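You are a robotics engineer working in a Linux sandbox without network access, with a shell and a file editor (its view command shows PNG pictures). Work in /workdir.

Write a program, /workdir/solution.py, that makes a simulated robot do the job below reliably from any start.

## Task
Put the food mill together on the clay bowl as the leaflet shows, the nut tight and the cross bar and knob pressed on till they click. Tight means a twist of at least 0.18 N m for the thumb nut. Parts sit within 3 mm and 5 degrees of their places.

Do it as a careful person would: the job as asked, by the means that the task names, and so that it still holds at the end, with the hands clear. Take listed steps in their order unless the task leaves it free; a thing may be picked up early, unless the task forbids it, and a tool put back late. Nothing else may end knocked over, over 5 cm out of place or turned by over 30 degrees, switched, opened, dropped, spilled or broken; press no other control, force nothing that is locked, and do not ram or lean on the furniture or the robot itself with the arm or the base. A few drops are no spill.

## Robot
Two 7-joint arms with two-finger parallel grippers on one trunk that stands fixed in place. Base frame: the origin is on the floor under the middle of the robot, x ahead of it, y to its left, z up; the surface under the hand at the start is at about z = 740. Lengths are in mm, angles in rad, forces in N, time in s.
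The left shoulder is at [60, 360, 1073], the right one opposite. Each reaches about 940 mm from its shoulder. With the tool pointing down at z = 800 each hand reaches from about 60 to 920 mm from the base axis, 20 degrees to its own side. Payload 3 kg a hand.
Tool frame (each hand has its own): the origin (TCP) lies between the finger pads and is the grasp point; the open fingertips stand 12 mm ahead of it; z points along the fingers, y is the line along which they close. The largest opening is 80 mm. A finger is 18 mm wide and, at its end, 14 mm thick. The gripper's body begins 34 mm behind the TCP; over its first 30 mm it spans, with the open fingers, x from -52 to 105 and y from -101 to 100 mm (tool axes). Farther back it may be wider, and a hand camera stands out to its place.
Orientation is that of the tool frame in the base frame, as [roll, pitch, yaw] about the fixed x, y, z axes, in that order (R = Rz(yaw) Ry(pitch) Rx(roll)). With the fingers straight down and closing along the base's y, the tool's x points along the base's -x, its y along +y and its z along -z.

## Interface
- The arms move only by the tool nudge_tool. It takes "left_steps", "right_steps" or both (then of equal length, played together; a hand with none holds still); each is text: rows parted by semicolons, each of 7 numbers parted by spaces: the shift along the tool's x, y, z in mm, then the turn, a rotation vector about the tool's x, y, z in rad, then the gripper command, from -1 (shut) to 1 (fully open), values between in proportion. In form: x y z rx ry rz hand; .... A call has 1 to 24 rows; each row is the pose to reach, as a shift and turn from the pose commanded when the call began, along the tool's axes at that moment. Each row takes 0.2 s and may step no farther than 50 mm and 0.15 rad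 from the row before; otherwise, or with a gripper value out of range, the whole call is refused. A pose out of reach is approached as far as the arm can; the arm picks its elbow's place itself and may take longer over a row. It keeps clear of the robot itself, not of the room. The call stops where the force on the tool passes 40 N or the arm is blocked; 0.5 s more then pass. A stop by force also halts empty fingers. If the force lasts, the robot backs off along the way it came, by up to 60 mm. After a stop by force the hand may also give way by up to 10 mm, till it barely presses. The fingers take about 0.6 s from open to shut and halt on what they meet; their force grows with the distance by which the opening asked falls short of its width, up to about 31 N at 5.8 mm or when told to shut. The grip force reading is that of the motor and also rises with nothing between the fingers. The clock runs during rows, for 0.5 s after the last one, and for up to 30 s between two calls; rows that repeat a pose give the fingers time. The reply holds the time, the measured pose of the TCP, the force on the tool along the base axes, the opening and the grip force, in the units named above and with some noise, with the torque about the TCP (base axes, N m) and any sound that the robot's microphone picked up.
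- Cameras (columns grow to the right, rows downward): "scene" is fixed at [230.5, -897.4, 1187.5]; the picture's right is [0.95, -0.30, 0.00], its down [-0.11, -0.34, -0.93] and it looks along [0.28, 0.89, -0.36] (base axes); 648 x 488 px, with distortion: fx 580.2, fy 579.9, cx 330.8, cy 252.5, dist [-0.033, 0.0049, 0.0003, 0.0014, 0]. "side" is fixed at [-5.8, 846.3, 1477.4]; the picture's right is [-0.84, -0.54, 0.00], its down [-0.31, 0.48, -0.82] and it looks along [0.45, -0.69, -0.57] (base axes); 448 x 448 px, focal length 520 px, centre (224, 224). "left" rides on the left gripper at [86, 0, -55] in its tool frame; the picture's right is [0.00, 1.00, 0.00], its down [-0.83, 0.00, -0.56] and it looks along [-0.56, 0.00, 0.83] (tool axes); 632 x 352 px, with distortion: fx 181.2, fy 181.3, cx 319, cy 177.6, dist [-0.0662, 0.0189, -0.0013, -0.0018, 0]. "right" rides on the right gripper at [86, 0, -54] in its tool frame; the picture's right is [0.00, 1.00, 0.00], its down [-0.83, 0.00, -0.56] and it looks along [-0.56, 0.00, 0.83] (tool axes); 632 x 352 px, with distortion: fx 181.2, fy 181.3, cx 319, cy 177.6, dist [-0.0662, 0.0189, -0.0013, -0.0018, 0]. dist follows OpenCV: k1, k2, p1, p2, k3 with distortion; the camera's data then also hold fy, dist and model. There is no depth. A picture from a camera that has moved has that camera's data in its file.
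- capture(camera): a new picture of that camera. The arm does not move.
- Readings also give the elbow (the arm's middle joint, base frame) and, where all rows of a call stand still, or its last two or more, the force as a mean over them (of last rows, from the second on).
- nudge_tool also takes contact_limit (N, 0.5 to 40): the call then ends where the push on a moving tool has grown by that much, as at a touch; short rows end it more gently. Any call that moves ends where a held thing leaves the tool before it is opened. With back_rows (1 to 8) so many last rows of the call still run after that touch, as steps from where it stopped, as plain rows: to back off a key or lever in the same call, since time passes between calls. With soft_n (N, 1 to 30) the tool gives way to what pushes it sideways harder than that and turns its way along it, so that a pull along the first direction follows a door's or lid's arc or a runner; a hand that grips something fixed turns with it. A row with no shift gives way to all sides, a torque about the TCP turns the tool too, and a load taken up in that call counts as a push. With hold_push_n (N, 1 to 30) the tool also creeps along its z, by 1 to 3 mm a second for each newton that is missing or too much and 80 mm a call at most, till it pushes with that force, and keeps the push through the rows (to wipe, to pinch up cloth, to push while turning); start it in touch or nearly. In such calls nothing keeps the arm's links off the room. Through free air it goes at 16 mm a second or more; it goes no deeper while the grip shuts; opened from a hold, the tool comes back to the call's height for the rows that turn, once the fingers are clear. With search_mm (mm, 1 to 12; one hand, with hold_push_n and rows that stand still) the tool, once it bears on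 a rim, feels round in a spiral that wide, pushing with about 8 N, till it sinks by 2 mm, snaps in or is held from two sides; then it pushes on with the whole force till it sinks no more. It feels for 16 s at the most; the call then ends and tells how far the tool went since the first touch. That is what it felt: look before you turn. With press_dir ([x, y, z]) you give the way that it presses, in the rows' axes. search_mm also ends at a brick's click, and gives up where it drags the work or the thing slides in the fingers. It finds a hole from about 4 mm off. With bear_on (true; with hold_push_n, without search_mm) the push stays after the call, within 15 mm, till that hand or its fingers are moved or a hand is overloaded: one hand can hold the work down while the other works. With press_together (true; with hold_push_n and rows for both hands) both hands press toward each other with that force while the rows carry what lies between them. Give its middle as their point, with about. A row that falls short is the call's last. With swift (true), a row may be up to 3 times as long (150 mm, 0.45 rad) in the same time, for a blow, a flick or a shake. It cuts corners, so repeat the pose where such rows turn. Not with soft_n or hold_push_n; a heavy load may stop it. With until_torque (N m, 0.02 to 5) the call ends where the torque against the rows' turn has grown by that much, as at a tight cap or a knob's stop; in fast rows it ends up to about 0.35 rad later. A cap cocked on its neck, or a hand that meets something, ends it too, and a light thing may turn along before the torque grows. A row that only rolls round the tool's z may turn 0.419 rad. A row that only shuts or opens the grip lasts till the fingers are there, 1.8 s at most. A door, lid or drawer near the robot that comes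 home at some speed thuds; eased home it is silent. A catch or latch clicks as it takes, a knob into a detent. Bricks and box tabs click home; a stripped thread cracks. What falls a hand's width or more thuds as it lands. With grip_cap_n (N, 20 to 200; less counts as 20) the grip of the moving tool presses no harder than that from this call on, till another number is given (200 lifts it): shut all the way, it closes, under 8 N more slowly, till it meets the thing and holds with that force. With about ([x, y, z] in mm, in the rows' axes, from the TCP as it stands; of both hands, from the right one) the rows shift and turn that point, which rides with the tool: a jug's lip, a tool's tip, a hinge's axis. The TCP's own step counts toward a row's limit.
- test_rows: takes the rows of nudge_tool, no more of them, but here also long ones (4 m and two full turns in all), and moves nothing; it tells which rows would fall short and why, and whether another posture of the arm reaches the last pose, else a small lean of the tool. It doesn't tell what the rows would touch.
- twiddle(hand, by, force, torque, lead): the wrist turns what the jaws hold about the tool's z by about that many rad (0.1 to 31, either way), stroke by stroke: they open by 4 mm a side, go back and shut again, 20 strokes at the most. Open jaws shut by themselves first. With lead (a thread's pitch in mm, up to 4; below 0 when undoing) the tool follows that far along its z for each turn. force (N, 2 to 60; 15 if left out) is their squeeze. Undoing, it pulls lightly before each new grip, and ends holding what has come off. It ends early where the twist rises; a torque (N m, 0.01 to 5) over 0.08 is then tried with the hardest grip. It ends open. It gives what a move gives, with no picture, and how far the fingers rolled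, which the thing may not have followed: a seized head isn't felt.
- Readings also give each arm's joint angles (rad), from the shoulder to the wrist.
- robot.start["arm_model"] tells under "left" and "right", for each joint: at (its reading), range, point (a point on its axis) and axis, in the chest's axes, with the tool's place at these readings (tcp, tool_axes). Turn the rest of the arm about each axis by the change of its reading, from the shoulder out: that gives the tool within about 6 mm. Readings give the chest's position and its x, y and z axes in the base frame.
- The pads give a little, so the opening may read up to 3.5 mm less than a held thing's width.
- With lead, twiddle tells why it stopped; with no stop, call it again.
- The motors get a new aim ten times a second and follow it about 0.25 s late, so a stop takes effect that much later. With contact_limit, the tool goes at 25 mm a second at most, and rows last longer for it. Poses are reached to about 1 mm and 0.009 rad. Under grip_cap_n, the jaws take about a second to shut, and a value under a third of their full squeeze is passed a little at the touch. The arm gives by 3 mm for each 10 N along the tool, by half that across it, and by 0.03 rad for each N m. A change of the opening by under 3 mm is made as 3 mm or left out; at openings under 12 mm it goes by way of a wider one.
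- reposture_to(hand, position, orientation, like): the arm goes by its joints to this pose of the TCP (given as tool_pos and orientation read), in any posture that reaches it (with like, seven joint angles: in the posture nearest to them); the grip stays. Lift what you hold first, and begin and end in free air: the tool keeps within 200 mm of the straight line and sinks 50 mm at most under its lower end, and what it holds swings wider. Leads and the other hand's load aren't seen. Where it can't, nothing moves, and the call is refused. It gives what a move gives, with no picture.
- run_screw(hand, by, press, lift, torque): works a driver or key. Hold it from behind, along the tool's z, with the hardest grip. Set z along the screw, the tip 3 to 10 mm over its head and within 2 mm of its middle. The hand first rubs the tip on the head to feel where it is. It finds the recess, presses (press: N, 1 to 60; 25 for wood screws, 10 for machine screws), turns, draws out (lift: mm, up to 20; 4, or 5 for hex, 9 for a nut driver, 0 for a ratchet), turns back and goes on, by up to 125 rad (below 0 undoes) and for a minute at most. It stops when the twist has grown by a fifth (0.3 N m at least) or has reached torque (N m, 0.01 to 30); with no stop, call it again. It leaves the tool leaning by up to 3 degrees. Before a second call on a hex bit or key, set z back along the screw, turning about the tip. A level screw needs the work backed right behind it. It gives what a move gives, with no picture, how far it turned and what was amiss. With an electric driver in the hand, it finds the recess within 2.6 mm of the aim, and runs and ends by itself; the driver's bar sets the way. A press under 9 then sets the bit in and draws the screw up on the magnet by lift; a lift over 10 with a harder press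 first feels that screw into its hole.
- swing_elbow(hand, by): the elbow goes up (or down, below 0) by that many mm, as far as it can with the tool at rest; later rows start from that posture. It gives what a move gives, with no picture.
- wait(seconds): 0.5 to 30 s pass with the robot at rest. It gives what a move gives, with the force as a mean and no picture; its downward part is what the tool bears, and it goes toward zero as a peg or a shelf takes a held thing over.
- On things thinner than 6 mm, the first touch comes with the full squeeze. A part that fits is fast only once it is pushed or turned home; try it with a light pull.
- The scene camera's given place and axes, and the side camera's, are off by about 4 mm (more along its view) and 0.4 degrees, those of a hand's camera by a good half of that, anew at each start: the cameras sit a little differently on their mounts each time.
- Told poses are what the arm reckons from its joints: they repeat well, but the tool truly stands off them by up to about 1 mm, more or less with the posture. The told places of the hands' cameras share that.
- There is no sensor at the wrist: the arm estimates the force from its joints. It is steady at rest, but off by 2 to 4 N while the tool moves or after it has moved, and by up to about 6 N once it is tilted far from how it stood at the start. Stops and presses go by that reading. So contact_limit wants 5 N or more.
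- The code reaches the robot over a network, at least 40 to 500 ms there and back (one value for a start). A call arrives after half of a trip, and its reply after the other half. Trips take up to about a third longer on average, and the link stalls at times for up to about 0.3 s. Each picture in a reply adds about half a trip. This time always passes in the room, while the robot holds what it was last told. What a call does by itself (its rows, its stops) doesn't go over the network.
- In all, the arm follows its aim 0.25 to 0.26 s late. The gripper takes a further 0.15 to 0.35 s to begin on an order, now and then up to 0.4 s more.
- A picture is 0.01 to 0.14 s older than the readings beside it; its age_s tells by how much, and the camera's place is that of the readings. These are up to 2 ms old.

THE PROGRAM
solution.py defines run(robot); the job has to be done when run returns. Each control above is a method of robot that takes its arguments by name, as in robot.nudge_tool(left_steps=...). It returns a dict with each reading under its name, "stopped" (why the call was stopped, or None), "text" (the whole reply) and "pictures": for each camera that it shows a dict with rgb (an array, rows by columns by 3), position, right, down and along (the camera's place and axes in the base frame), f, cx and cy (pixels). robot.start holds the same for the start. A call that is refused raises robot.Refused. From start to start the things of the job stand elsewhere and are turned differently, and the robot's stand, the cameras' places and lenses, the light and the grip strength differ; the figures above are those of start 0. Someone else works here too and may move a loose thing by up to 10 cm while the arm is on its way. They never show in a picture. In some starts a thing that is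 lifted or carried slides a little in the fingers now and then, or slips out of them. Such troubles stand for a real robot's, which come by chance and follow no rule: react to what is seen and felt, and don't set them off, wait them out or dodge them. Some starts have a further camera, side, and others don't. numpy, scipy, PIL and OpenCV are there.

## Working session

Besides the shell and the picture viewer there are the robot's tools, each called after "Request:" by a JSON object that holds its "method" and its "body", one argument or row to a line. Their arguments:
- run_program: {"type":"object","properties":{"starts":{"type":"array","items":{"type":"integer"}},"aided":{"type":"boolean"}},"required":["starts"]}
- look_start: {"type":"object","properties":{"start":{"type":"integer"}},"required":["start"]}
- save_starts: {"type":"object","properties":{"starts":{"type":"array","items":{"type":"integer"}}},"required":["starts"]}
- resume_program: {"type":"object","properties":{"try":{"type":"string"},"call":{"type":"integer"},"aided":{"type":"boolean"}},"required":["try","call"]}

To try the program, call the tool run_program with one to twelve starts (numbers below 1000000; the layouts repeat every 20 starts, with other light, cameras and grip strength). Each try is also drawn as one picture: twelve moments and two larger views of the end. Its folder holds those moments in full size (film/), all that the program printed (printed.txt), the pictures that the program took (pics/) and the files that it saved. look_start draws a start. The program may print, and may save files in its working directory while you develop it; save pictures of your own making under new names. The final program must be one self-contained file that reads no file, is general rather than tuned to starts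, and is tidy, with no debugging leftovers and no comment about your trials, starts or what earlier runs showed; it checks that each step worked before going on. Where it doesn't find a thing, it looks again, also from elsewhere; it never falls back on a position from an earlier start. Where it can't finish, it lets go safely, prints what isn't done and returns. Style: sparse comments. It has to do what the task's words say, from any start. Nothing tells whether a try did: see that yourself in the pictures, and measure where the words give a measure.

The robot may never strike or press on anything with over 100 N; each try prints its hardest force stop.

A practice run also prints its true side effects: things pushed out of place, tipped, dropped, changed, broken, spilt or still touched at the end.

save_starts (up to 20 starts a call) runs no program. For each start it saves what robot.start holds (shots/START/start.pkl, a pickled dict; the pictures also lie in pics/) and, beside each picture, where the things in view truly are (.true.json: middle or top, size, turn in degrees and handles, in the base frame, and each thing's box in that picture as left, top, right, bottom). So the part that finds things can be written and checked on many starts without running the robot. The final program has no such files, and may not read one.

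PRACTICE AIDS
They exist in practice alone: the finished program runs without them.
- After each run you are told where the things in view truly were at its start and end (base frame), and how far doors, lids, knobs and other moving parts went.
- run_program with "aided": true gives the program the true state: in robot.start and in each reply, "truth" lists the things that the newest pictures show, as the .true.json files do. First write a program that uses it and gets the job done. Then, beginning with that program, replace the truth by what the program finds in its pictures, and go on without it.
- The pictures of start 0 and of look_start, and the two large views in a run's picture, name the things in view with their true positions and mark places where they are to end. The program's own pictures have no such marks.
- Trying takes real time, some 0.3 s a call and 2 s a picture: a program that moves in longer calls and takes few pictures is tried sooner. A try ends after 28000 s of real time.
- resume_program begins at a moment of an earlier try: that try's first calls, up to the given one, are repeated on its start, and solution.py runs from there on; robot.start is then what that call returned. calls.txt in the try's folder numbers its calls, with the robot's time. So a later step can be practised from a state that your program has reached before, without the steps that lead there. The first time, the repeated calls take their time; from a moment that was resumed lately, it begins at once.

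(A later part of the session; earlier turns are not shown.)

```bash
cd /workdir && cat src/h_job.py | sed -n 1,340p
```

```text
# ---------------------------------------------------------------- the job

Option = collections.namedtuple("Option", "cost arm tool grip goal")
SURVEY = ((380, 110, 0), (680, 130, 0), (760, 430, 0), (600, 470, -1.2))
SECOND_SURVEY = ((450, 0, 0.6), (620, 20, -0.6), (700, 290, 0.6), (420, 330, -0.7))
OVER_CRANK = ((-32, 75), (32, 75), (0, 65))
TAPS = [r * level(2 * math.pi * k / count) for r, count in ((0, 1), (1.2, 6), (0, 1), (2.3, 8)) for k in range(count)]


class Job:
    def __init__(self, robot):
        readings = dict(robot.start)
        self.arms = [Arm(robot, name, readings) for name in ("left", "right")]
        self.scene = Scene()
        self.tried, self.regrips = [], collections.Counter()
        self.twists, self.aligned, self.centred = [], False, False

    # ---- getting about

    def fits_through(self, arm, tool, cloud, margin):
        gaps = list(clearance(arm, tool, arm.gap, cloud))
        if arm.load:
            bulk, pose = arm.load.kind.bulk, tool @ arm.held
            gaps += [box_gap(pose.inv(cloud), bulk.min(0), bulk.max(0)), pose(bulk)[:, 2].min() - TABLE]
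        return min(gaps) > margin

    def obstacles(self, arm, near=None):
        return self.scene.cloud(near, [arm.load.kind] if arm.load else [])

    def travel(self, arm, goal, pause=0):
        """Goes over whatever lies between, and carries no higher than it has to."""
        if not arm.load:
            arm.lift_elbow()
        start, cloud, pace = arm.aim, self.obstacles(arm), 24.0 if arm.load else 40.0
        far = norm((goal.p - start.p)[:2]) > 110 or start.apart(goal)[1] > 0.5
        floor = min(start.p[2], goal.p[2])
        if far and arm.load:
            hang = start.p[2] - (start @ arm.held)(arm.load.kind.bulk)[:, 2].min()
            floor = max(floor, self.scene.loose_top(arm.load.kind) + 12 + hang)
        elif far:
            floor = max(floor, TABLE + 125 if LEAFLET in self.scene.poses else 1075)
        path, needs = [start] + arm.swing(start, goal.at_height(start.p[2]), pace), []
        for pose in path:
            near = cloud[np.linalg.norm(cloud[:, :2] - pose.p[:2], axis=1) < 420]
            z = max(floor, near[:, 2].max(initial=0) + 120)
            while z > floor and self.fits_through(arm, pose.at_height(max(z - 12, floor)), near, 20 if far else 9):
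                z = max(z - 12, floor)
            needs.append(min(z, 1120))
        needs[0], needs[-1] = max(needs[0], start.p[2] * (not far)), max(needs[-1], goal.p[2])
        heights = [min(max(needs[:k + 2]), max(needs[max(k - 1, 0):])) for k in range(len(path))]
        stations = [start] + [pose.at_height(z) for pose, z in zip(path, heights)] + [goal]
        arm.follow([pose for a, b in zip(stations, stations[1:]) if max(a.apart(b)) > 1e-3
                    for pose in straight(a, b, pace + 1)] + [goal] * pause or [goal])

    def park(self, arm):
        try:
            if not arm.parked:
                self.travel(arm, arm.rest)
        except OutOfReach:
            arm.unwind(arm.aim.at_height(arm.rest.p[2]))
            self.travel(arm, arm.rest)

    def make_way(self, arm):
        for other in self.arms:
            if other is not arm:
                self.park(other)

    def look_from(self, arm, tool, offsets):
        """Views from beside and above the tool pose, each drawn in and raised as far as it takes."""
        self.make_way(arm)
        views, cloud = [], self.obstacles(arm, tool.p)
        for aside, above in offsets:
            pose = tool.moved(aside * unit(tool.R[:, 1] * (1, 1, 0)) + above * UP)
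            for _ in range(20):
                if arm.skeleton(pose)[2] < 0 and norm((pose.p - arm.shoulder)[:2]) > 500:
                    pose = pose.moved(8 * unit((arm.shoulder - pose.p) * (1, 1, 0)))
            while pose.p[2] < 1100 and not self.fits_through(arm, pose, cloud, 12):
                pose = pose.raised(10)
            with contextlib.suppress(OutOfReach):
                self.travel(arm, pose, pause=2)
            views.append(arm.look())
        return views

    def survey(self, stations=SURVEY):
        views = []
        for arm in self.arms:
            self.make_way(arm)
            arm.opening, shots = WIDE, []
            for x, y, yaw in stations:
                with contextlib.suppress(OutOfReach):
                    self.travel(arm, hand_pose((x, y * arm.side, 1075), yaw * arm.side, -0.17), pause=2)
                shots.append(arm.shot())
            self.park(arm)
            shots.append(arm.shot())
            if arm.mount is MOUNT:
                arm.calibrate(shots)
            views += [arm.view(*shot) for shot in shots]
        self.scene.survey(views)

    def look_closer(self, arm, kind, guess):
        self.scene.poses[kind] = guess
        above = hand_pose((*guess(kind.middle)[:2], TABLE), heading(guess.p - arm.shoulder), -0.17)
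        if not self.scene.spot(kind, self.look_from(arm, above, ((-90, 190), (90, 190), (0, 150)))):
            del self.scene.poses[kind]

    def require(self, *kinds):
        """Looks for things whose place isn't known: all over the table, and closely where they seem to be."""
        surveys = [SURVEY, SECOND_SURVEY]
        while missing := next((kind for kind in kinds if kind not in self.scene.poses), None):
            if hunch := self.scene.hunches.pop(missing, None):
                self.look_closer(self.nearest_arm(hunch.p), missing, hunch)
            elif surveys:
                self.survey(surveys.pop(0))
            else:
                raise Trouble(f"the {missing.name} was not found")

    # ---- planning

    def takings(self, part, start, poses=None):
        """Ways to grip the part where it lies, the easiest first."""
        kind, options = part.kind, []
        cloud = self.scene.cloud(start.p, poses={**(poses or {}), kind: start})
        grips = [grip for grip in part.grips if grip.takes == kind.posture(start)]
        for arm, pose, grip in itertools.product(self.arms, twins(kind, start), grips):
            tool = pose @ grip.pose
            cost = grip.bother + strain(arm, tool, grip.opening, cloud)
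            if cost < math.inf:
                cost += 1.5 * sum(np.all(np.less(tool.apart(other), (30, 0.4))) for other in self.tried)
                options.append(Option(cost, arm, tool, grip, None))
        return sorted(options, key=first)

    def placings(self, part, takings, goals, poses=None):
        """Those of the takings that can bring the part to one of the goals, the easiest first."""
        if not goals:
            return takings
        takings = [taking for taking in takings if taking.grip.leaves == part.kind.posture(goals[0])
                   and (taking.grip.final or on_table(goals[0]))]
        cloud, costs, options = self.scene.cloud(goals[0].p, [part.kind], poses), {}, []

        def rated(arm, grip, goal):
            tool = (part.release(grip, goal) @ grip.pose).raised(3)
            key = (arm.name, grip.opening, *np.round([*tool.p, *30 * tool.R.ravel()]))
            if key not in costs:
                costs[key] = strain(arm, tool, grip.opening, cloud)
            return costs[key], goal

        for taking in takings:
            cost, goal = min((rated(taking.arm, taking.grip, goal) for goal in goals), key=first)
            if cost < math.inf:
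                options.append(taking._replace(cost=taking.cost + cost, goal=goal))
        return sorted(options, key=first)

    def free_places(self, kind, posture, near):
        """For a few spots of bare table, the poses in which the thing has room there. Handy spots come first."""
        scene, hull = self.scene, cv2.convexHull(np.float32(self.scene.table))
        mill = [seat(HOPPER.bulk) for seat in scene.seats(PARTS[HOPPER])]
        cloud = np.vstack([scene.cloud(without=[kind]), *mill])[::3]
        tree, rest = KDTree(cloud[:, :2]), kind.rest_like(scene.poses[kind], posture)
        outline, rated, chosen = rest(kind.bulk[::3]), [], []
        for spot in itertools.product(range(300, 900, 35), range(-560, 561, 35)):
            room = (np.linalg.norm(cloud[:, :2] - spot, axis=1) - 0.7 * np.minimum(cloud[:, 2] - TABLE, 100)).min()
            reach = max(norm(arm.shoulder[:2] - spot) for arm in self.arms)
            if room > 25 and cv2.pointPolygonTest(hull, spot, True) > 70:
                rated.append((max(reach - 700, 0) - min(room, 110) + 0.1 * norm(near[:2] - spot), spot))
        for _, spot in sorted(rated):
            if len(chosen) < 6 and all(math.dist(spot, other) > 100 for other in chosen):
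                spins = [upright((*spot, 0), yaw) for yaw in round_yaws()]
                places = [spin @ rest for spin in spins if tree.query(spin(outline)[:, :2])[0].min() > 20]
                if places:
                    chosen.append(spot)
                    yield places

    def first_in_reach(self, part, options):
        for option in sorted(options, key=first)[:60:3]:
            _, arm, tool, grip, goal = option
            self.make_way(arm)
            end = tool if goal is None else part.release(grip, goal) @ grip.pose
            over_tool, over_end = backed(tool, 45).raised(65), backed(end, 45).raised(35)
            if arm.reaches(over_tool, tool, over_tool, over_end, end):
                return option
        return None

    def relays(self, part, takings, posture):
        """Ways to put the part on the table in that posture, at places from which there is a way on."""
        kind, relays = part.kind, []
        any_yaw = kind.turns == ROUND and posture == STANDING
        for places in self.free_places(kind, posture, self.scene.poses[kind].p):
            for goals in [places] if any_yaw else [[place] for place in places[::2]]:
                if there := self.placings(part, takings, goals)[:6]:
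                    stood = [upright((*there[0].goal.p[:2], TABLE), yaw) for yaw in round_yaws()]
                    onward = self.placings(part, self.takings(part, there[0].goal),
                                           self.scene.seats(part) if posture == STANDING else stood)
                    relays += [option._replace(cost=option.cost + best.cost) for option in there for best in onward[:1]]
            if len(relays) > 10:
                break
        note("relays", kind, posture, [(round(o[0], 1), o[1].name) for o in sorted(relays, key=first)[:2]])  # dev
        return relays

    def plan(self, part):
        """A way straight to the part's seat, else to a better place or posture on the table."""
        takings, seats = self.takings(part, self.scene.poses[part.kind]), self.scene.seats(part)
        direct = self.placings(part, takings, seats) if seats else []
        note("options", part.kind, len(takings), [(round(o[0], 1), o[1].name) for o in direct[:2]])  # dev
        choice = self.first_in_reach(part, [option for option in direct if option.cost < 8])
        for posture in sorted({taking.grip.leaves for taking in takings}):
            choice = choice or self.first_in_reach(part, direct + self.relays(part, takings, posture))
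        if not choice:
            raise Trouble(f"there is no way to take the {part.kind.name}")
        return choice

    def teams(self, shaft, towards, cloud):
        """The arms that could hold the crank and turn the nut, the easiest pair first."""
        fork, wrench = holding_poses(shaft, towards)
        teams = []
        for holder, turner in itertools.permutations(self.arms):
            cost = strain(holder, fork, 30, cloud) + strain(holder, backed(fork, 50), 30, cloud)
            cost += max(strain(turner, wrench.moved(spin=k * STROKE * UP), 36, cloud) for k in (-1, 1))
            cost += abs(wrap(heading(holder.shoulder - shaft) - towards)) ** 2
            cost += 4 * max(0, math.cos(heading(turner.shoulder - shaft) - towards))
            if cost < math.inf:
                teams.append((cost, holder, turner))
        return sorted(teams, key=first)

    def choose_hopper_yaw(self):
        """The crank has to point at an arm that can hold it, and the handle must not bar the way to the parts."""
        scene, rated = self.scene, []
        seat, takings = (scene.poses[BOWL] @ PARTS[HOPPER].seat).p, self.takings(PARTS[HOPPER], scene.poses[HOPPER])
        for yaw in round_yaws():
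            mill = {HOPPER: upright(seat, yaw)}
            teams = self.teams(seat + 6 * UP, yaw, scene.cloud(seat, [k for k in PARTS if k is not HOPPER], mill))
            if not teams:
                continue
            cost, bulk = teams[0][0], mill[HOPPER](HOPPER.bulk[::4])
            for kind in (k for k in PARTS if k is not HOPPER and k in scene.poses):
                points = scene.poses[kind](kind.bulk[::4])
                apart = np.linalg.norm(points[:, None, :2] - bulk[:, :2], axis=2).min()
                if apart < 130:
                    taking = self.takings(PARTS[kind], scene.poses[kind], mill)
                    cost += min(taking[0].cost if taking else 20, 20) - 1.5 + 30 * (apart < 8)
            placing = self.placings(PARTS[HOPPER], takings, list(mill.values()))
            rated.append((cost + min(placing[0].cost if placing else 8, 8), yaw, teams[0][1]))
        note("yaws", [(round(c, 1), round(math.degrees(y))) for c, y, _ in sorted(rated, key=first)[:4]])  # dev
        for _, yaw, holder in sorted(rated, key=first):
            fork = holding_poses(seat + 6 * UP, yaw)[0]
            if holder.reaches(backed(fork, 50).raised(60), backed(fork, 50), fork):
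                return yaw
        raise Trouble("no arm could hold the crank")

    def barred_part(self):
        """A part that a hand can take now, but hardly when its turn comes and the mill stands in the way."""
        scene = self.scene
        mill = {BOWL: upright(scene.poses[BOWL].p, scene.hopper_yaw)}
        for kind, part in PARTS.items():
            start = scene.poses.get(kind)
            if start:
                now, later = (np.mean(([o.cost for o in self.takings(part, start, poses)] + [20] * 5)[:5])
                              for poses in ({}, mill))
                if later > max(now + 2, 7):
                    return part
            mill[kind] = mill[part.base] @ part.seat
        return None

    def blocker(self, part):
        """A loose part that leaves the hands no room to take this one."""
        poses = self.scene.poses
        if part.kind in poses and not self.takings(part, poses[part.kind]):
            for kind in (kind for kind in PARTS if kind in poses and kind not in (part.kind, *self.scene.mill)):
                if self.takings(part, poses[part.kind], {kind: Pose()}):
                    return PARTS[kind]
        return None

    # ---- taking and placing

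    def approach(self, part):
        """Brings a hand over the part, and tells how to take it from where it lies now."""
        kind, scene = part.kind, self.scene
        for _ in range(5):
            self.require(BOWL, kind)
            option = self.plan(part)
            arm, expected = option.arm, scene.poses[kind]
            arm.opening = option.grip.opening
            self.tried.append(option.tool)
            if not any(scene.spot(kind, self.look_from(arm, option.tool, offsets))
                       for offsets in (((-35, 85), (35, 85), (0, 45)), ((40, 170), (-40, 150)))):
                del scene.poses[kind]
                continue
            seen = alike(kind, scene.poses[kind], expected)
            tool = seen @ expected.inv @ option.tool
            shift, angle = seen.apart(expected)
            if shift < 15 and angle < 0.25 and strain(arm, tool, arm.opening, scene.cloud(tool.p)) < math.inf:
                return option._replace(tool=tool)
        raise Trouble(f"the {kind.name} is not where a hand can take it")

    def grasp(self, kind, arm, tool, grip, squeeze=200):
        if norm(arm.aim.p - backed(tool, 45).p) > 10:
            self.travel(arm, backed(tool, 45))
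        arm.settle(backed(tool, 30))
        note("grasp", kind, tool)  # dev
        if arm.feel(tool, tool.R[:, 2], 3.5, 7) > 3:
            raise Trouble(f"something is in the way to the {kind.name}")
        arm.grip, arm.held = grip, Pose(arm.pose.inv(tool.p) * (1, 0, 1)) @ grip.pose.inv
        arm.jaws(SHUT, grip_cap_n=squeeze)
        if not max(grip.width - 4, 1.5) < arm.gap < grip.width + 3:
            raise Trouble(f"the fingers missed the {kind.name}")

    def lift(self, arm):
        """Lifts the load. From under something that hangs over it, it is drawn out sideways first."""
        start, pose = arm.aim, arm.aim @ arm.held
        load, cloud = pose(arm.load.kind.bulk[::2]), self.obstacles(arm, start.p)
        cloud = cloud[cloud[:, 2] > load[:, 2].min() + 3]
        tree = KDTree(cloud)

        def room(shift):
            steps = [shift / 2 + 8 * UP] + [shift + z * UP for z in range(16, 150, 8)]
            gaps = [min(tree.query(load + step, distance_upper_bound=8)[0].min() - 4,
                        *clearance(arm, start.moved(step), arm.gap, cloud)) for step in steps]
            return min(*gaps, 3) - 0.02 * norm(shift)

        if on_table(pose) and room(0 * UP) < 0.5:
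            shift = max((way * level(a) for way in (0, 15, 30, 50, 75) for a in round_yaws()[::2]), key=room)
            note("lift", arm.load.kind, shift, room(0 * UP), room(shift))  # dev
            arm.move(start.moved(shift + 16 * UP), 5)
        arm.move(arm.aim.raised(25), 6)

    def check_load(self, arm, views):
        """Measures how the part sits in the fingers, and tells whether it sits well."""
        if arm.load.kind is SPRING:
            return True
        support, held = measure_hold(arm.load.kind, arm.held, views)
        if support > 0.33:
            arm.held = held
        return support > 0.33 and held.apart(arm.grip.pose.inv)[1] < 0.13

    def let_go(self, arm, pose):
        self.scene.poses[arm.load.kind] = pose
        arm.jaws(arm.grip.opening)
        arm.move(backed(arm.aim, 45), 12)
```

```bash
cd /workdir && cat src/h_job.py | sed -n 340,660p
```

```text
    def set_down(self, arm, goal):
        pose = arm.load.release(arm.grip, goal)
        self.check_load(arm, self.look_from(arm, pose @ arm.held.inv, ((0, 35),)))
        tool = pose @ arm.held.inv
        arm.move(tool.raised(16), 10)
        arm.feel(tool.raised(-4), -UP, 1.8, 6)
        self.let_go(arm, goal)

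    def line_up(self, arm, goal):
        """Measures the held part and its seat, and brings the one over the other."""
        part, kind, scene = arm.load, arm.load.kind, self.scene
        top = scene.cloud(without=set(THINGS) - {BOWL, *scene.mill})[:, 2].max()
        hover, side = max(part.lead, top - goal.p[2]) + 18, np.sign(arm.held.p[1])
        asides = (0, 65 * side, 130 * side) if kind is HOPPER else (-32, 32, 0)
        views = self.look_from(arm, goal @ arm.held.inv, [(aside, hover + 8 * (aside != 0)) for aside in asides])
        if not self.check_load(arm, views) and self.regrips[kind] < 2:
            self.regrips[kind] += 1
            raise Trouble(f"the {kind.name} has shifted in the fingers")
        views = [view.without((view.tool @ arm.held)(kind.bulk)) for view in views]
        if kind is not HOPPER:
            scene.spot_mill(views)
        elif not scene.spot(BOWL, views):
            raise Trouble("the bowl is not where it was")
        if PADDLE in scene.mill:
            scene.refine(CRANK if kind is KNOB else PADDLE, views)
        seat = scene.seat_like(part, goal)
        tool = seat @ arm.held.inv
        note("seat", kind, seat, tool)  # dev
        self.travel(arm, tool.raised(hover))
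        arm.settle(tool.raised(max(part.lead, arm.grip.drop) + 4), 12)
        return seat

    def lower(self, arm, seat):
        """Lowers the part, tapping round where it is blocked. Tells whether it has gone in."""
        part, tool = arm.load, seat @ arm.held.inv
        end = arm.grip.drop or -1.5
        for count, tap in enumerate(TAPS[:part.taps]):
            aim = tool.moved(tap, 0.013 * (0, 1, -1)[count % 3] * UP)
            if count:
                arm.follow([arm.aim.raised(3), aim.at_height(arm.aim.p[2] + 3)])
            short = end + arm.feel(aim.raised(end), -UP, 1.8, 9 if part.clicks else 6)
            note("down", part.kind, tap, short)  # dev
            if short < max(part.leeway, end + 4):
                return True
        arm.move(arm.aim.at_height(tool.p[2] + part.lead + 18), 5)
        return False

    def press_home(self, arm):
        kind, limits = arm.load.kind, [14, 18, 22, 26, 30]
        while "snap" not in arm.heard and "click" not in arm.heard:
            if not limits:
                if kind is BAR:
                    self.turn_over(arm)
                raise Trouble(f"the {kind.name} did not click")
            limit = limits.pop(0)
            arm.feel(arm.aim.raised(-6 - 0.35 * limit), -UP, 1.2, limit)
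            note("press", limit, arm.heard, arm.pose)  # dev
        self.scene.fast.add(kind)

    def insert(self, arm, goal):
        part, arm.heard = arm.load, ""
        for _ in range(2):
            seat = self.line_up(arm, goal)
            if self.lower(arm, seat):
                break
        else:
            raise Trouble(f"the {part.kind.name} does not go on")
        if part.clicks:
            self.press_home(arm)
        self.let_go(arm, seat)

    def bring(self, part):
        """Takes the part to its seat, or to a better place on the table."""
        _, arm, tool, grip, goal = self.approach(part)
        self.grasp(part.kind, arm, tool, grip)
        arm.load = part
        self.lift(arm)
        if on_table(goal):
            self.set_down(arm, goal)
        else:
            self.insert(arm, goal)

    def nearest_arm(self, point):
        return min(self.arms, key=lambda arm: (arm.parked, norm(arm.shoulder - point)))

    def confirm(self, part):
        """Looks whether the part sits in its place. If it doesn't, it counts as a loose thing again."""
        scene, kind = self.scene, part.kind
        middle = scene.poses[kind](kind.middle)
        arm = self.nearest_arm(middle)
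        for offsets in (((35, 85), (-35, 85)), ((75, 75), (-75, 75), (0, 55))):
            sits = scene.inspect(part, self.look_from(arm, Pose(middle, arm.aim.R), offsets))
            if sits:
                break
        if kind in scene.fast and sits is False:
            raise Trouble(f"the {kind.name} is fast but sits askew")
        scene.mill = [other for other in scene.mill if other is not kind]
        if kind in scene.fast or (sits and not part.clicks):
            scene.mill = [*(scene.mill or [BOWL]), kind]
        elif sits is None:
            del scene.poses[kind]
        return kind in scene.mill

    def mount(self, part):
        scene, kind = self.scene, part.kind
        for _ in range(7):
            if not (kind in scene.poses and scene.over_bowl(scene.poses[kind]) and self.confirm(part)):
                self.bring(self.blocker(part) or part)
            elif kind is NUT and (kind not in scene.fast or (len(self.twists) < 3 and self.crank_askew(0.058))):
                self.tighten()
            else:
                return
        raise Trouble(f"the {kind.name} does not stay in its place")

    # ---- the nut

    def fork_crank(self, shaft, towards):
        """One hand takes the crank's pin between its fingers and swings it over the bar. Tells both hands' roles."""
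        fork, _ = holding_poses(shaft, self.scene.poses[CRANK].yaw)
        for _, holder, turner in self.teams(shaft, towards, self.scene.cloud(shaft)):
            self.make_way(holder)
            if holder.reaches(backed(fork, 50).raised(60), backed(fork, 50), fork):
                break
        else:
            raise Trouble("no arm can hold the crank")
        holder.opening = 30
        self.travel(holder, backed(fork, 50))
        holder.settle(backed(fork, 30))
        if holder.feel(fork, fork.R[:, 2], 4, 8) > 4:
            raise Trouble("something is in the way to the crank's pin")
        holder.jaws(13)
        holder.move(holding_poses(shaft, towards)[0], 4)
        poses = self.scene.poses
        poses.update({kind: poses[kind].moved(spin=(towards - poses[CRANK].yaw) * UP) for kind in (PADDLE, CRANK)})
        return holder, turner

    def crank_askew(self, angle):
        return bool(self.twists) and self.twists[-1] > angle

    def tighten(self):
        """Screws the nut on, or anew where it has clamped the crank askew, and looks how the crank sits."""
        scene = self.scene
        shaft, towards = scene.poses[PADDLE].p, scene.poses[HOPPER].yaw + 0.03
        holder, turner = self.fork_crank(shaft, towards)
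        wrench = holding_poses(shaft, towards)[1]
        turner.opening = 36
        self.travel(turner, wrench.raised(60))
        turner.settle(wrench.raised(25))
        if turner.feel(wrench, -UP, 4, 8) > 3:
            raise Trouble("something is in the way to the nut")
        screwing = Screwing(holder, turner, wrench, level(towards))
        if NUT in scene.fast:
            scene.fast.remove(NUT)
            screwing.ease(3)
        screwing.run_down()
        screwing.square_crank()
        screwing.pull_tight()
        scene.fast.add(NUT)
        self.clear_hands()
        views = self.look_from(turner, wrench.moved(CRANK_PIN * level(towards)), OVER_CRANK)
        self.twists.append(scene.crank_twist(views))
        note("twist", CRANK, math.degrees(self.twists[-1]))  # dev

    # ---- taking up play

    def centre(self, part, riders, offsets, off_centre, enough):
        """Slides the part, and the riders with it, to the middle of what bears them. Tells whether they got there."""
        scene, kind = self.scene, part.kind
        for _ in range(5):
            option = self.first_in_reach(part, self.takings(part, scene.poses[kind]))
            if option is None:
                break
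            _, arm, tool, grip, _ = option
            arm.opening = grip.opening
            views = self.look_from(arm, Pose(scene.poses[kind](kind.middle), tool.R), offsets)
            scene.spot_mill(views)
            off = off_centre(views)
            note("off", kind, off)  # dev
            if norm(off) < enough:
                return True
            self.grasp(kind, arm, scene.poses[kind] @ grip.pose, grip, squeeze=20)
            arm.move(arm.aim.moved(off + 0.4 * unit(off)), 5)
            scene.poses.update({rider: scene.poses[rider].moved(off) for rider in riders})
            arm.jaws(grip.opening)
            arm.move(backed(arm.aim, 45), 12)
        return False

    def centre_paddle(self):
        """The sieve has play in the hopper, and the cross bar goes on best over a shaft that stands in the middle."""
        self.centre(PARTS[PADDLE], (SIEVE, PADDLE), ((40, 80), (-40, 80), (0, 70)), self.scene.paddle_off_centre, 1.0)

    def align_crank(self):
        if not self.centre(PARTS[KNOB], (KNOB,), OVER_CRANK, self.scene.knob_off_line, 2.4):
            raise Trouble("the crank can't be set along the bar")
        self.aligned = True

    def centre_mill(self):
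        if not self.centre(MILL_BY_BAR, PARTS, ((-110, 76), (110, 76), (0, 76)), self.scene.mill_off_centre, 1.2):
            raise Trouble("the mill can't be set in the middle of the bowl")
        self.centred = True

    # ---- when things go wrong

    def look_for_lost(self, arm):
        """Looks where the part has come down. Over the bowl it may have fallen into its place."""
        scene, part, pose = self.scene, arm.lost, arm.pose @ arm.held
        note("SLIP", part.kind, pose)  # dev
        arm.lost, arm.opening = None, arm.grip.opening
        over_seat = scene.over_bowl(pose) and scene.seats(part)
        scene.poses[part.kind] = scene.seat_like(part, pose) if over_seat else upright((*pose.p[:2], TABLE), pose.yaw)
        arm.move(arm.aim.raised(40), 12)
        if not over_seat:
            self.look_closer(arm, part.kind, scene.poses[part.kind])

    def turn_over(self, giver):
        """The cross bar looks alike on both sides but clicks only one way up: the other hand takes it from below."""
        part, taker = giver.load, next(arm for arm in self.arms if arm is not giver)
        giver.move(giver.aim.raised(part.lead + 20), 8)
        self.travel(giver, hand_pose((500, 0, 1050), -giver.side * math.pi / 2, math.pi / 2))
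        flipped = giver.pose @ giver.held @ Pose(2 * part.kind.middle * UP, turn([math.pi, 0, 0]))
        grip = min((grip for grip in part.grips if norm(flipped(grip.pose.p) - giver.pose.p) > 45),
                   key=lambda grip: grip.bother - 10 * (flipped @ grip.pose).R[2, 0])
        taker.opening = grip.opening
        self.travel(taker, backed(flipped @ grip.pose, 90))
        taker.move(backed(flipped @ grip.pose, 45))
        self.grasp(part.kind, taker, flipped @ grip.pose, grip)
        giver.jaws(giver.grip.opening)
        taker.load = part
        giver.move(backed(giver.aim, 90), 15)

    def put_aside(self, arm):
        part, grip = arm.load, arm.grip
        arm.move(arm.aim.raised(part.lead + 20), 8)
        for places in self.free_places(part.kind, grip.leaves, arm.aim.p):
            cloud = self.scene.cloud(places[0].p, [part.kind])
            cost, goal = min(((strain(arm, (part.release(grip, goal) @ grip.pose).raised(3), grip.opening, cloud), goal)
                              for goal in places), key=first)
            if cost < math.inf:
                self.set_down(arm, goal)
                return
        raise Trouble(f"there is no room to put the {part.kind.name} down")

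    def clear_hands(self):
        """Puts down what the hands carry, and takes them away, the more upright one first."""
        for arm in sorted(self.arms, key=lambda arm: arm.aim.R[2, 2]):
            if arm.load:
                self.put_aside(arm)
            elif not arm.parked and arm.aim.p[2] < TABLE + 200:
                arm.jaws(max(arm.opening, min(arm.gap + 14, WIDE), 30))
                with contextlib.suppress(OutOfReach):
                    arm.move(backed(arm.aim, 50), 10)
            self.park(arm)

    def persist(self, step, *arguments):
        """Tries the step again after a trouble, unless the same one keeps coming up."""
        troubles = collections.Counter()
        while True:
            try:
                if lost := [arm for arm in self.arms if arm.lost]:
                    self.look_for_lost(lost[0])
                elif troubles:
                    self.clear_hands()
                    if sum(troubles.values()) > 1:
                        self.survey()
                return step(*arguments)
            except Trouble as trouble:
                note("TROUBLE", str(trouble))  # dev
                troubles[str(trouble)] += 1
                if troubles[str(trouble)] > (6 if isinstance(trouble, Slip) else 3) or sum(troubles.values()) > 12:
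                    raise
                print(f"Trying again: {trouble}.")

    def give_up(self):
        with contextlib.suppress(Trouble):
            self.clear_hands()
        for arm in self.arms:
            with contextlib.suppress(Trouble):
                if arm.load:
                    arm.feel(arm.aim.at_height(TABLE), -UP, 5, 7)
                    self.let_go(arm, arm.pose @ arm.held)
                self.park(arm)

    # ---- the whole

    def prepare(self):
        self.require(BOWL, HOPPER)
        for _ in range(3):
            self.scene.hopper_yaw = self.choose_hopper_yaw()
            if (part := self.barred_part()) is None:
                return
            self.bring(part)

    def assemble(self):
        self.persist(self.prepare)
        for part in PARTS.values():
            self.persist(self.mount, part)
            if part.kind is PADDLE:
                self.persist(self.centre_paddle)
        for step in (self.align_crank, self.centre_mill, self.clear_hands):
            self.persist(step)

    def left_to_do(self):
        steps = [f"fit the {kind.name}" for kind in PARTS if kind not in self.scene.mill]
        done = {"tighten the nut": NUT in self.scene.fast, "set the crank square": not self.crank_askew(0.087),
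                "set the crank along the bar": self.aligned, "centre the mill": self.centred,
                "take the hands away": all(arm.parked for arm in self.arms)}
        return steps + [step for step in done if not done[step]]


def run(robot):
    job = Job(robot)
    try:
        job.assemble()
    except Trouble as trouble:
        print(f"Stopped because {trouble}.")
        job.give_up()
    left = job.left_to_do()
    print(f"Not done: {', '.join(left)}." if left else "The food mill stands assembled on the bowl.")
```

```bash
cd /workdir && cat src/g_scene.py src/f_plan.py
```

```text
# ---------------------------------------------------------------- the scene

THINGS = (BOWL, HOPPER, BOARD, LEAFLET, BAR, SIEVE, PADDLE, KNOB, NUT, CRANK, SPRING)


def sure_rating(kind, pose):
    """The rating from which a thing counts as found. The blades of a fallen paddle hardly show."""
    return 0.38 if kind is PADDLE and pose and kind.posture(pose) == LYING else 0.52


def twins(kind, pose):
    """Poses that look the same as this one, as far as its grips don't cover them."""
    if kind.posture(pose) == INVERTED:
        return [pose @ upright((0, 0, 0), yaw) for yaw in round_yaws()]
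    reverse = pose @ Pose(2 * kind.middle * UP, turn([math.pi, 0, 0]))
    return [pose, reverse] if kind is SPRING and kind.posture(pose) == LYING else [pose]


def alike(kind, pose, reference):
    """Of the poses that look the same as this one, the nearest to the reference."""
    pose = max(twins(kind, pose), key=lambda twin: twin.R[:, 2] @ reference.R[:, 2])
    twist = (pose.inv @ reference).yaw
    return pose @ upright((0, 0, 0), twist - (kind.turns < ROUND) * wrap(twist, 2 * math.pi / kind.turns))


def by_collar(pose, views):
    """The nut fits almost as well end for end, so its collar is looked for on the face that shows."""
    reverse = fit(NUT.shape, pose @ Pose(17 * UP, turn([math.pi, 0, 0])), views, (2, 2, 2, 0.05, 0.05, 0.05))[1]
    shown, hidden = sorted((pose, reverse), key=lambda twin: sum(twin.inv(view.pose.p)[2] for view in views))
    support, _ = fit(NUT_COLLAR, shown, views, (0.5, 0.5, 0.5, 0.01, 0.01, 0.01), [(NUT.shape, shown)], (2, 1.5))
    note("collar", NUT, support, shown is pose)  # dev
    return shown if support > (0.15 if shown is pose else 0.28) else hidden


def measure_hold(kind, held, views):
    """The thing's pose in the tool's frame, and its support. Where it has slid, it has done so downward."""
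    down = views[-1].tool.R.T @ -UP
    plumb = Pose(R=turn([0, -math.atan2(down[0], down[2]), 0]))
    views, held = [view.from_tool(plumb) for view in views], plumb @ held
    spin, roll = 0.05 if kind is PADDLE else 0.02, 0.01 if kind in (BAR, CRANK) else 0.05
    snug = fit(kind.shape, held, views, (0.5, 0.4, 0.5, 0.01, 0.02, spin), reaches=(4, 3, 2, 2, 1.5))
    size = np.linalg.norm(held(kind.bulk), axis=1).max()
    slack = (2 if kind is HOPPER else 0.15, 0.5, 4, roll, 0.1, spin)
    starts = [Pose((0, 0, z), turn([a * min(2 * roll, 10 / size), b * min(0.2, 12 / size), 0])) @ held
              for z in (0, 4, 8, 12) for a in (0, -1, 1) for b in (0, -1, 1)]
    rough = sorted((fit(kind.shape, start, views[-1:], slack, reaches=(8, 6, 4, 3, 2)) for start in starts), key=first)
    slid = max((fit(kind.shape, pose, views, slack, reaches=(3, 2, 1.5)) for _, pose in rough[-6:]), key=first)
    note("hold", kind, held, snug, slid)  # dev
    support, pose = slid if slid[0] > snug[0] + 0.04 else snug
    return support, plumb.inv @ pose


def fit_hopper(guess, views, others):
    """The hopper's rings fit in any yaw, and the rim's two edges are easily confused: both take a search."""
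    def by_marks(yaw):
        start = rings @ upright((0, 0, 0), yaw)
        support, found = fit(HOPPER_MARKS, start, views, (0, 0, 0, 0, 0, 0.03), others, (3, 2))
        return support + 0.3 * standout("green", found(HOPPER.patch[::7]), views) - 0.05 * abs(yaw), found

    rings = fit(HOPPER.shape, guess, views, (5, 5, 1, 0.004, 0.004, 0), others)[1]
    for span in (0.3, math.pi):
        rating, pose = max(map(by_marks, np.arange(-span, span, 0.03)), key=first)
        if rating > 0.42:
            break
    starts = [pose] + [pose.moved(4 * level(a)) for a in round_yaws()[::4]]
    return max((fit(HOPPER.shape, start, views, (5, 5, 1, 0.004, 0.004, 0.03), others) for start in starts), key=first)


class Scene:
    """Where the things were last seen or may be, which of them belong to the mill by now, and which are fast on it."""

    def __init__(self):
        self.poses, self.hunches, self.mill, self.fast = {}, {}, [], set()
        self.table, self.hopper_yaw = None, 0.0

    def cloud(self, near=None, without=(), poses=None):
        poses = {**self.poses, **(poses or {})}
        points = np.vstack([np.zeros((0, 3))] + [pose(k.bulk) for k, pose in poses.items() if k not in without])
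        return points if near is None else points[np.linalg.norm(points[:, :2] - near[:2], axis=1) < 420]

    def loose_top(self, carried):
        """The top of the tallest thing that someone may have moved meanwhile."""
        return self.cloud(without=(LEAFLET, carried, *self.mill))[:, 2].max(initial=TABLE + 20)

    def others(self, kind):
        return [(other.shape, self.poses[other]) for other in self.mill if other is not kind]

    def over_bowl(self, pose):
        return BOWL in self.poses and norm((pose.p - self.poses[BOWL].p)[:2]) < 100 and pose.p[2] > TABLE + 45

    def seats(self, part):
        """The poses in which the part is in its place; none before its turn has come."""
        kind, order = part.kind, list(PARTS)
        if not set(order[:order.index(kind)]) <= set(self.mill):
            return []
        place = (self.poses[part.base] @ part.seat).p
        yaw = self.hopper_yaw if kind is HOPPER else self.poses[HOPPER].yaw
        if kind is BAR:
            place[:2] = (place[:2] + self.poses[PADDLE].p[:2]) / 2
        if kind is CRANK:
            yaw += wrap(self.poses[PADDLE].yaw - yaw, math.pi / 2)
        return [upright(place, yaw + 2 * math.pi * k / kind.turns) for k in range(kind.turns)]

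    def seat_like(self, part, pose):
        return min(self.seats(part), key=lambda seat: seat.apart(pose)[1])

    def search(self, kind, chart, known):
        allowed = chart.cover(self.table, 4)
        for other in known:
            similar = other.colour == kind.colour or (kind is SPRING and other is not BOARD)
            if other is not kind and other not in self.mill[1:] and (similar or other in (BOWL, HOPPER, LEAFLET)):
                allowed &= ~chart.cover(self.poses[other](other.bulk * (0.8 if other is BOWL else 1)), 4)
        rating, pose = find(kind, chart, allowed, self.poses.get(BOARD), self.poses.get(kind))
        note("search", kind, rating, pose)  # dev
        return rating >= sure_rating(kind, pose), pose

    def survey(self, views):
        if self.mill:
            with contextlib.suppress(Trouble):
                self.spot_mill(nearest_views(views, self.poses[HOPPER].p))
        chart = Chart(views, (150, -700), (1150, 800))
        if self.table is None:
            self.table = chart.places(np.argwhere(chart.table_top()))
        known, self.hunches = list(self.mill), {}
        for kind in (kind for kind in THINGS if kind not in self.mill):
            sure, pose = self.search(kind, chart, known)
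            if sure:
                self.poses[kind] = pose
                known.append(kind)
            else:
                self.hunches[kind] = pose
        self.poses = {kind: self.poses[kind] for kind in known}

    def spot(self, kind, views):
        """Looks for a loose thing round its last place. The newest view has to show it, too."""
        middle = self.poses[kind](kind.middle)[:2]
        sure, pose = self.search(kind, Chart(views, middle - 160, middle + 160), self.poses)
        if not sure:
            return False
        if kind is SPRING:
            pose = fit(kind.shape, pose, views, (3, 3, 0.1, 0.003, 0.003, 0.1))[1]
        self.poses[kind] = by_collar(pose, views) if kind is NUT else pose
        return judge(kind, pose, views[-1:], np.zeros(6), reaches=(2,))[0] > 0.7 * sure_rating(kind, pose)

    def spot_mill(self, views):
        """Measures the hopper on the bowl, and takes the parts in it along."""
        last, others = self.poses[HOPPER], self.others(HOPPER)
        fits = [fit_hopper(last, views, others)]
        if fits[0][0] < 0.33:
            chart = Chart(views, last.p[:2] - 160, last.p[:2] + 160)
            guesses = chart.search(HOPPER, upright(last.p * UP), np.ones(chart.size, bool))
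            fits += [fit_hopper(guess, views, others) for _, guess in guesses]
        support, pose = max(fits, key=first)
        note("mill", HOPPER, support, pose)  # dev
        if support < 0.25:
            raise Trouble("the mill is not where it was")
        shift = upright(pose.p, pose.yaw) @ last.inv
        for kind in self.mill:
            if kind is not BOWL or norm(pose.p - last.p) > 15:
                self.poses[kind] = shift @ self.poses[kind]

    def refine(self, kind, views):
        """Measures a part of the mill that has some play and may have turned."""
        def from_yaw(start, yaw):
            support, found = fit(kind.shape, start @ upright((0, 0, 0), yaw), views,
                                 (0.7, 0.7, 0.3, 0.003, 0.003, 0.05), self.others(kind), (4, 3, 2, 2, 1.5))
            return support - 0.15 * abs(yaw), found

        _, pose = max((from_yaw(self.poses[kind], 0.035 * k) for k in range(-9, 10)), key=first)
        support, pose = from_yaw(pose, 0)
        note("refine", kind, support, pose)  # dev
        if support > 0.25:
            self.poses[kind] = pose

    def paddle_off_centre(self, views):
        """The way from the paddle's shaft to the hopper's middle."""
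        self.refine(PADDLE, views)
        return (self.poses[HOPPER].p - self.poses[PADDLE].p) * (1, 1, 0)

    def crank_twist(self, views):
        """The angle between the crank's square hole and the shaft's square."""
        self.spot_mill(views)
        for kind in (PADDLE, CRANK):
            self.refine(kind, views)
        return abs(wrap(self.poses[CRANK].yaw - self.poses[PADDLE].yaw, math.pi / 2))

    def knob_off_line(self, views):
        """The way from the knob to its place over the cross bar."""
        self.refine(CRANK, views)
        crank, pin = self.poses[CRANK], PARTS[KNOB].seat.p
        self.poses[KNOB] = upright(crank(pin), self.poses[KNOB].yaw)
        return (upright(crank.p, self.poses[HOPPER].yaw)(pin) - crank(pin)) * (1, 1, 0)

    def mill_off_centre(self, views):
        """The way from the hopper's middle to the bowl's. The silhouette tells the rim's outer edge from its inner."""
        hopper = self.poses[HOPPER]
        slack, others = (5, 5, 0.3, 0.003, 0.003, 0.01), [(HOPPER.shape, hopper)]
        pose = upright(hopper.p - PARTS[HOPPER].seat.p)
        pose = fit(BOWL_SILHOUETTE, pose, [view.silhouettes() for view in views], slack, others, (10, 8, 6, 4, 3, 2))[1]
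        support, pose = fit(BOWL_RIM, pose, views, slack, others, (2, 1.5, 1.5))
        note("bowl", BOWL, support, pose, pose.p - hopper.p)  # dev
        if support < 0.2:
            raise Trouble("the bowl does not show under the hopper")
        self.poses[BOWL] = pose
        return (pose.p - hopper.p) * (1, 1, 0)

    def inspect(self, part, views):
        """Tells whether the part shows in its place: True, False where it sits askew, None where it doesn't show.

        The sieve, steel in steel, shows by hiding the bowl's clay.
        """
        kind = part.kind
        if kind is not HOPPER:
            self.spot_mill(views)
        seat = self.seat_like(part, self.poses[kind]).raised(-6 * (kind is NUT and kind in self.fast))
        fits = [fit(kind.shape, seat.raised(lift), views, (2, 2, 2, 0.03, 0.03, 0.1), self.others(kind))
                for lift in ((0,) if kind is SPRING else (0, -6, 7, 14))]
        support, pose = max(fits, key=lambda found: found[0] - 0.004 * abs(found[1].p[2] - seat.p[2]))
        if kind is SIEVE:
            rating = support - 2 * np.mean([view.share("clay", pose(0.75 * kind.patch)) for view in views])
        else:
            rating = support + standout(kind.colour, pose(kind.patch), views)
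        note("inspect", kind, support, rating, seat, pose)  # dev
        if rating < (0.57 if kind is SPRING else 0.33):
            return None
        if kind is SPRING:
            pose = seat
        off = pose.p - seat.p
        sunk = -8 if kind is NUT else -4
        sits = norm(off[:2]) < (11 if kind is HOPPER else 4.5) and sunk < off[2] < 4 and pose.tilt < 0.07
        sits = bool(sits and (kind is not BAR or pose.apart(seat)[1] < 0.08))
        self.poses[kind] = upright((*pose.p[:2], seat.p[2]), pose.yaw) if sits else pose
        return sits


# ---------------------------------------------------------------- grips and clearance

LEANS = (0, 0.2, -0.2, 0.45, -0.45, 0.6, -0.6, 0.72, -0.72, -0.84, -1.02)


class Grip:
    """The hand's pose in a thing's frame. A relay grip, like a very slanting one, only serves to bring the thing
    from one place and posture on the table to another.

    Where the hand has no room, it lets go by drop above the seat, or with the thing aslant on the table.
    """

    def __init__(self, pose, width, bother, relay=None, drop=0.0, aslant=0.0, play=13):
        self.pose, self.width, self.bother, self.drop, self.aslant = pose, width, bother, drop, aslant
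        self.takes, self.leaves = relay or (STANDING, STANDING)
        self.final = relay is None and pose.R[2, 2] < -0.7
        self.opening = max(width, 11) + play


class Part:
    """A thing's grips, and its seat in its base's frame.

    It may first touch at lead above the seat, has gone in at leeway, and is tried at so many taps round its aim.
    """

    def __init__(self, kind, grips, base, seat, lead, leeway, taps=16, clicks=False):
        self.kind, self.grips, self.base, self.seat = kind, grips, base, upright(seat)
        self.lead, self.leeway, self.taps, self.clicks = lead, leeway, taps, clicks

    def release(self, grip, goal):
        """The part's pose at the moment when it is let go."""
        if not on_table(goal):
            return goal.raised(grip.drop)
        pose = goal.moved(spin=grip.aslant * unit(np.cross(UP, goal.R @ grip.pose.R[:, 2])))
        return pose.raised(TABLE - self.kind.lowest(pose))


def on_table(pose):
    return pose.p[2] < TABLE + 45


def round_yaws():
    return np.linspace(0, 2 * math.pi, ROUND, endpoint=False)


def lean_bother(pitch):
    return 8 * pitch ** 2 + 2 * abs(pitch)


def stem_grips(width, z, drop=0.0, drop_per_lean=0.0):
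    grips = []
    for yaw, pitch in itertools.product(round_yaws(), LEANS):
        fall = drop + drop_per_lean * abs(pitch)
        relay = None if fall < 40 else (STANDING, STANDING)
        grips.append(Grip(hand_pose((0, 0, z + 5 * pitch ** 2), yaw, pitch), width, lean_bother(pitch), relay, fall))
    return grips


def tipping_grips(kind, posture, width, aslant, places, x=0.0):
    """Slanting grips that turn a fallen thing into the next better posture."""
    return [Grip(backed(hand_pose((x, 0, z), heading(kind.rests[LYING].R[2]) + flip, pitch), back), width, 0,
                 (posture, posture - 1), aslant=aslant) for flip in (0, math.pi) for z, back, pitch in places]


def lying_grips(kind, width, z):
    """Grips from above, across the thing or end to end, that get it out of a corner."""
    rest, length, grips = kind.rests[LYING], 2 * kind.middle[2], []
    holds = [(rest((0, 0, z)), 0, width)] + [(rest(kind.middle), math.pi / 2, length)] * (kind is not PADDLE)
    for (place, skew, span), flip, pitch in itertools.product(holds, (0, math.pi), LEANS):
        hand = hand_pose((*place[:2], TABLE + 13.5 + 6 * abs(pitch)), heading(rest.R[:, 2]) + skew + flip, pitch)
        grips += [Grip(rest.inv @ hand.raised(lift), span, lean_bother(pitch) + skew + lift / 2, (LYING, LYING),
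                       play=play) for lift, play in ((0, 13), (4, 7))]
    return grips


def flat_grips(width, places, relay=None):
    return [Grip(hand_pose((x, 0, z + 6 * abs(pitch)), yaw, pitch), width, bother + lean_bother(pitch), relay)
            for x, z, bother in places for yaw in (0, math.pi) for pitch in LEANS]


def bar_grips():
    return (flat_grips(24, [(0, 8.5, 0), (0, 13, 1), (22, 13, 3), (-22, 13, 3)])
            + flat_grips(24, [(x, 12.5, abs(x) / 20) for x in (-85, -55, 55, 85)], (STANDING, STANDING)))


def crank_grips():
    by_pin = [Grip(hand_pose((CRANK_PIN, 0, 22 + 2 * abs(pitch)), side * math.pi / 2 + skew, pitch), 8,
                   2 + 2 * abs(pitch) + abs(skew), (STANDING, STANDING))
              for side in (-1, 1) for skew in (0, -0.3, 0.3) for pitch in LEANS]
    on_edge = [Grip(backed(hand_pose((x, 0, 3.75), yaw, 0, side * math.pi / 2), 4.5), 7.5, 0, (LYING, LYING))
               for x in (28, 42) for yaw in (0, math.pi) for side in (-1, 1)]
    return (flat_grips(18, [(26, 13.5, 0), (36, 13.5, 0.2), (46, 13.5, 0.6), (30, 15.5, 1)]) + by_pin + on_edge
            + tipping_grips(CRANK, LYING, 8, 0.45, [(20, 7, -1.15), (20, 8, 0.8)], CRANK_PIN))


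def wall_grips():
    bearings = np.radians([*range(30, 151, 15), 210, 225, 240, 300, 315, 330])
    return [Grip(hand_pose(78.2 * level(a) + 57 * UP, a + side * math.pi / 2, 0, side * WALL_LEAN), 3.8,
                 abs(math.cos(a))) for a in bearings for side in (-1, 1)]


def paddle_grips():
    return (stem_grips(12, 64) + lying_grips(PADDLE, 12, 70)
            + tipping_grips(PADDLE, LYING, 12, 0.45, [(70, 4, -1.45), (70, 4, 1.3)]))


def spring_grips():
    return (stem_grips(19.4, 22, 20, 30) + lying_grips(SPRING, 19.4, 18)
            + tipping_grips(SPRING, LYING, 19.4, 0.2, [(20, 6, -1.1), (24, 6, -1.2), (24, 8, 0.8)]))


def nut_grips():
    return (stem_grips(25.4, 14) + lying_grips(NUT, 25.4, 9.5)
            + tipping_grips(NUT, LYING, 25.4, 0.3, [(14, 4, -1.1), (14, 5, 0.8)])
            + tipping_grips(NUT, INVERTED, 25.4, 0.3, [(-1, 0, -2.67), (-2, 0, 2.37)]))


def knob_grips():
    return (stem_grips(31, 28) + lying_grips(KNOB, 31, 28)
            + tipping_grips(KNOB, LYING, 31, 0, [(28, 3, -0.95), (28, 3, 0.6)])
            + tipping_grips(KNOB, INVERTED, 23.5, 0.5, [(5, 0, -2.6), (5, 0, 2.35)]))


PARTS = {part.kind: part for part in (
    Part(HOPPER, wall_grips(), BOWL, (0, 0, 51), 16, 8, taps=1),
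    Part(SIEVE, stem_grips(12, 17.5, 18, 120), HOPPER, (0, 0, 3), 24, 22, taps=1),
    Part(PADDLE, paddle_grips(), SIEVE, (0, 0, 3), 20, 6),
    Part(SPRING, spring_grips(), PADDLE, (0, 0, 28), 66, 24, taps=7),
    Part(BAR, bar_grips(), HOPPER, (0, 0, 70), 30, 4, clicks=True),
    Part(CRANK, crank_grips(), PADDLE, (0, 0, 74), 20, 3.5),
    Part(NUT, nut_grips(), PADDLE, (0, 0, 88), 6, 2.2),
    Part(KNOB, knob_grips(), CRANK, (CRANK_PIN, 0, 8), 20, 9, clicks=True))}
MILL_BY_BAR = Part(BAR, flat_grips(24, [(-55, 13.5, 0), (55, 13.5, 0)]), HOPPER, (0, 0, 70), 0, 0)


def box_gap(points, low, high):
    return math.sqrt((np.maximum(np.maximum(low - points, points - high), 0) ** 2).sum(1).min(initial=1e6))


def clearance(arm, tool, opening, cloud):
    """How far the fingertips, and the rest of the hand and the forearm, stay from the cloud and the table."""
    half = opening / 2
    boxes = np.array([((-9.5, half, -6), (9.5, half + 14, 10)), ((-10.5, half + 7, -34), (10.5, half + 27, -9)),
                      ((-26, 0, -100), (26, 102, -34)), ((-52, 0, -85), (-26, 25, -42)),
                      ((26, 0, -105), (80, 8, -66)), ((-50, 0, -250), (70, 90, -102))])
    elbow, wrist, _ = arm.skeleton(tool)
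    balls = [(tool((93, 0, -66)), 20)] + [(wrist + way * unit(elbow - wrist), 66) for way in (0, 90, 180)]
    points = tool.inv(cloud)
    points = points[(np.abs(points[:, :2]) < 150).all(1) & (points[:, 2] < 60)]
    points[:, 1] = np.abs(points[:, 1])
    up = tool.R[2] * (1, -np.sign(tool.R[2, 1]), 1)
    gaps = [min(box_gap(points, *span), tool.p[2] + (span * up).min(0).sum() - TABLE) for span in boxes]
    for centre, radius in balls:
        near = cloud[cloud[:, 2] > centre[2] - radius - 50]
        gaps.append(min(box_gap(near, centre, centre), centre[2] - TABLE) - radius)
    return min(gaps[:2]), min(gaps[2:])


def strain(arm, tool, opening, cloud):
    """How awkward the pose is: infinite where it is out of reach or too close to anything."""
    ease = min(arm.skeleton(pose)[2] for pose in (tool, tool.raised(70)))
    if ease < 0 or tool.R[2, 2] > -0.3:
        return math.inf
    tips = body = math.inf
    for pose in (tool, *(backed(tool, 45).raised(above) for above in (0, 45, 90))):
        tips, body = np.minimum((tips, body), clearance(arm, pose, opening, cloud))
        if tips < 1 or body < 4:
            return math.inf
    return 25 / (ease + 8) + 2 / min(tips, 5) + 15 / min(body, 40) + (1 + tool.R[2, 2])


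def holding_poses(shaft, towards):
    """The hand that forks the crank's pin, and the one that turns the nut, for the paddle at shaft."""
    fork = hand_pose(shaft + 72 * level(towards) + 99 * UP, towards + math.pi, 1.05)
    return fork, hand_pose(shaft + 101.5 * UP, towards)
```

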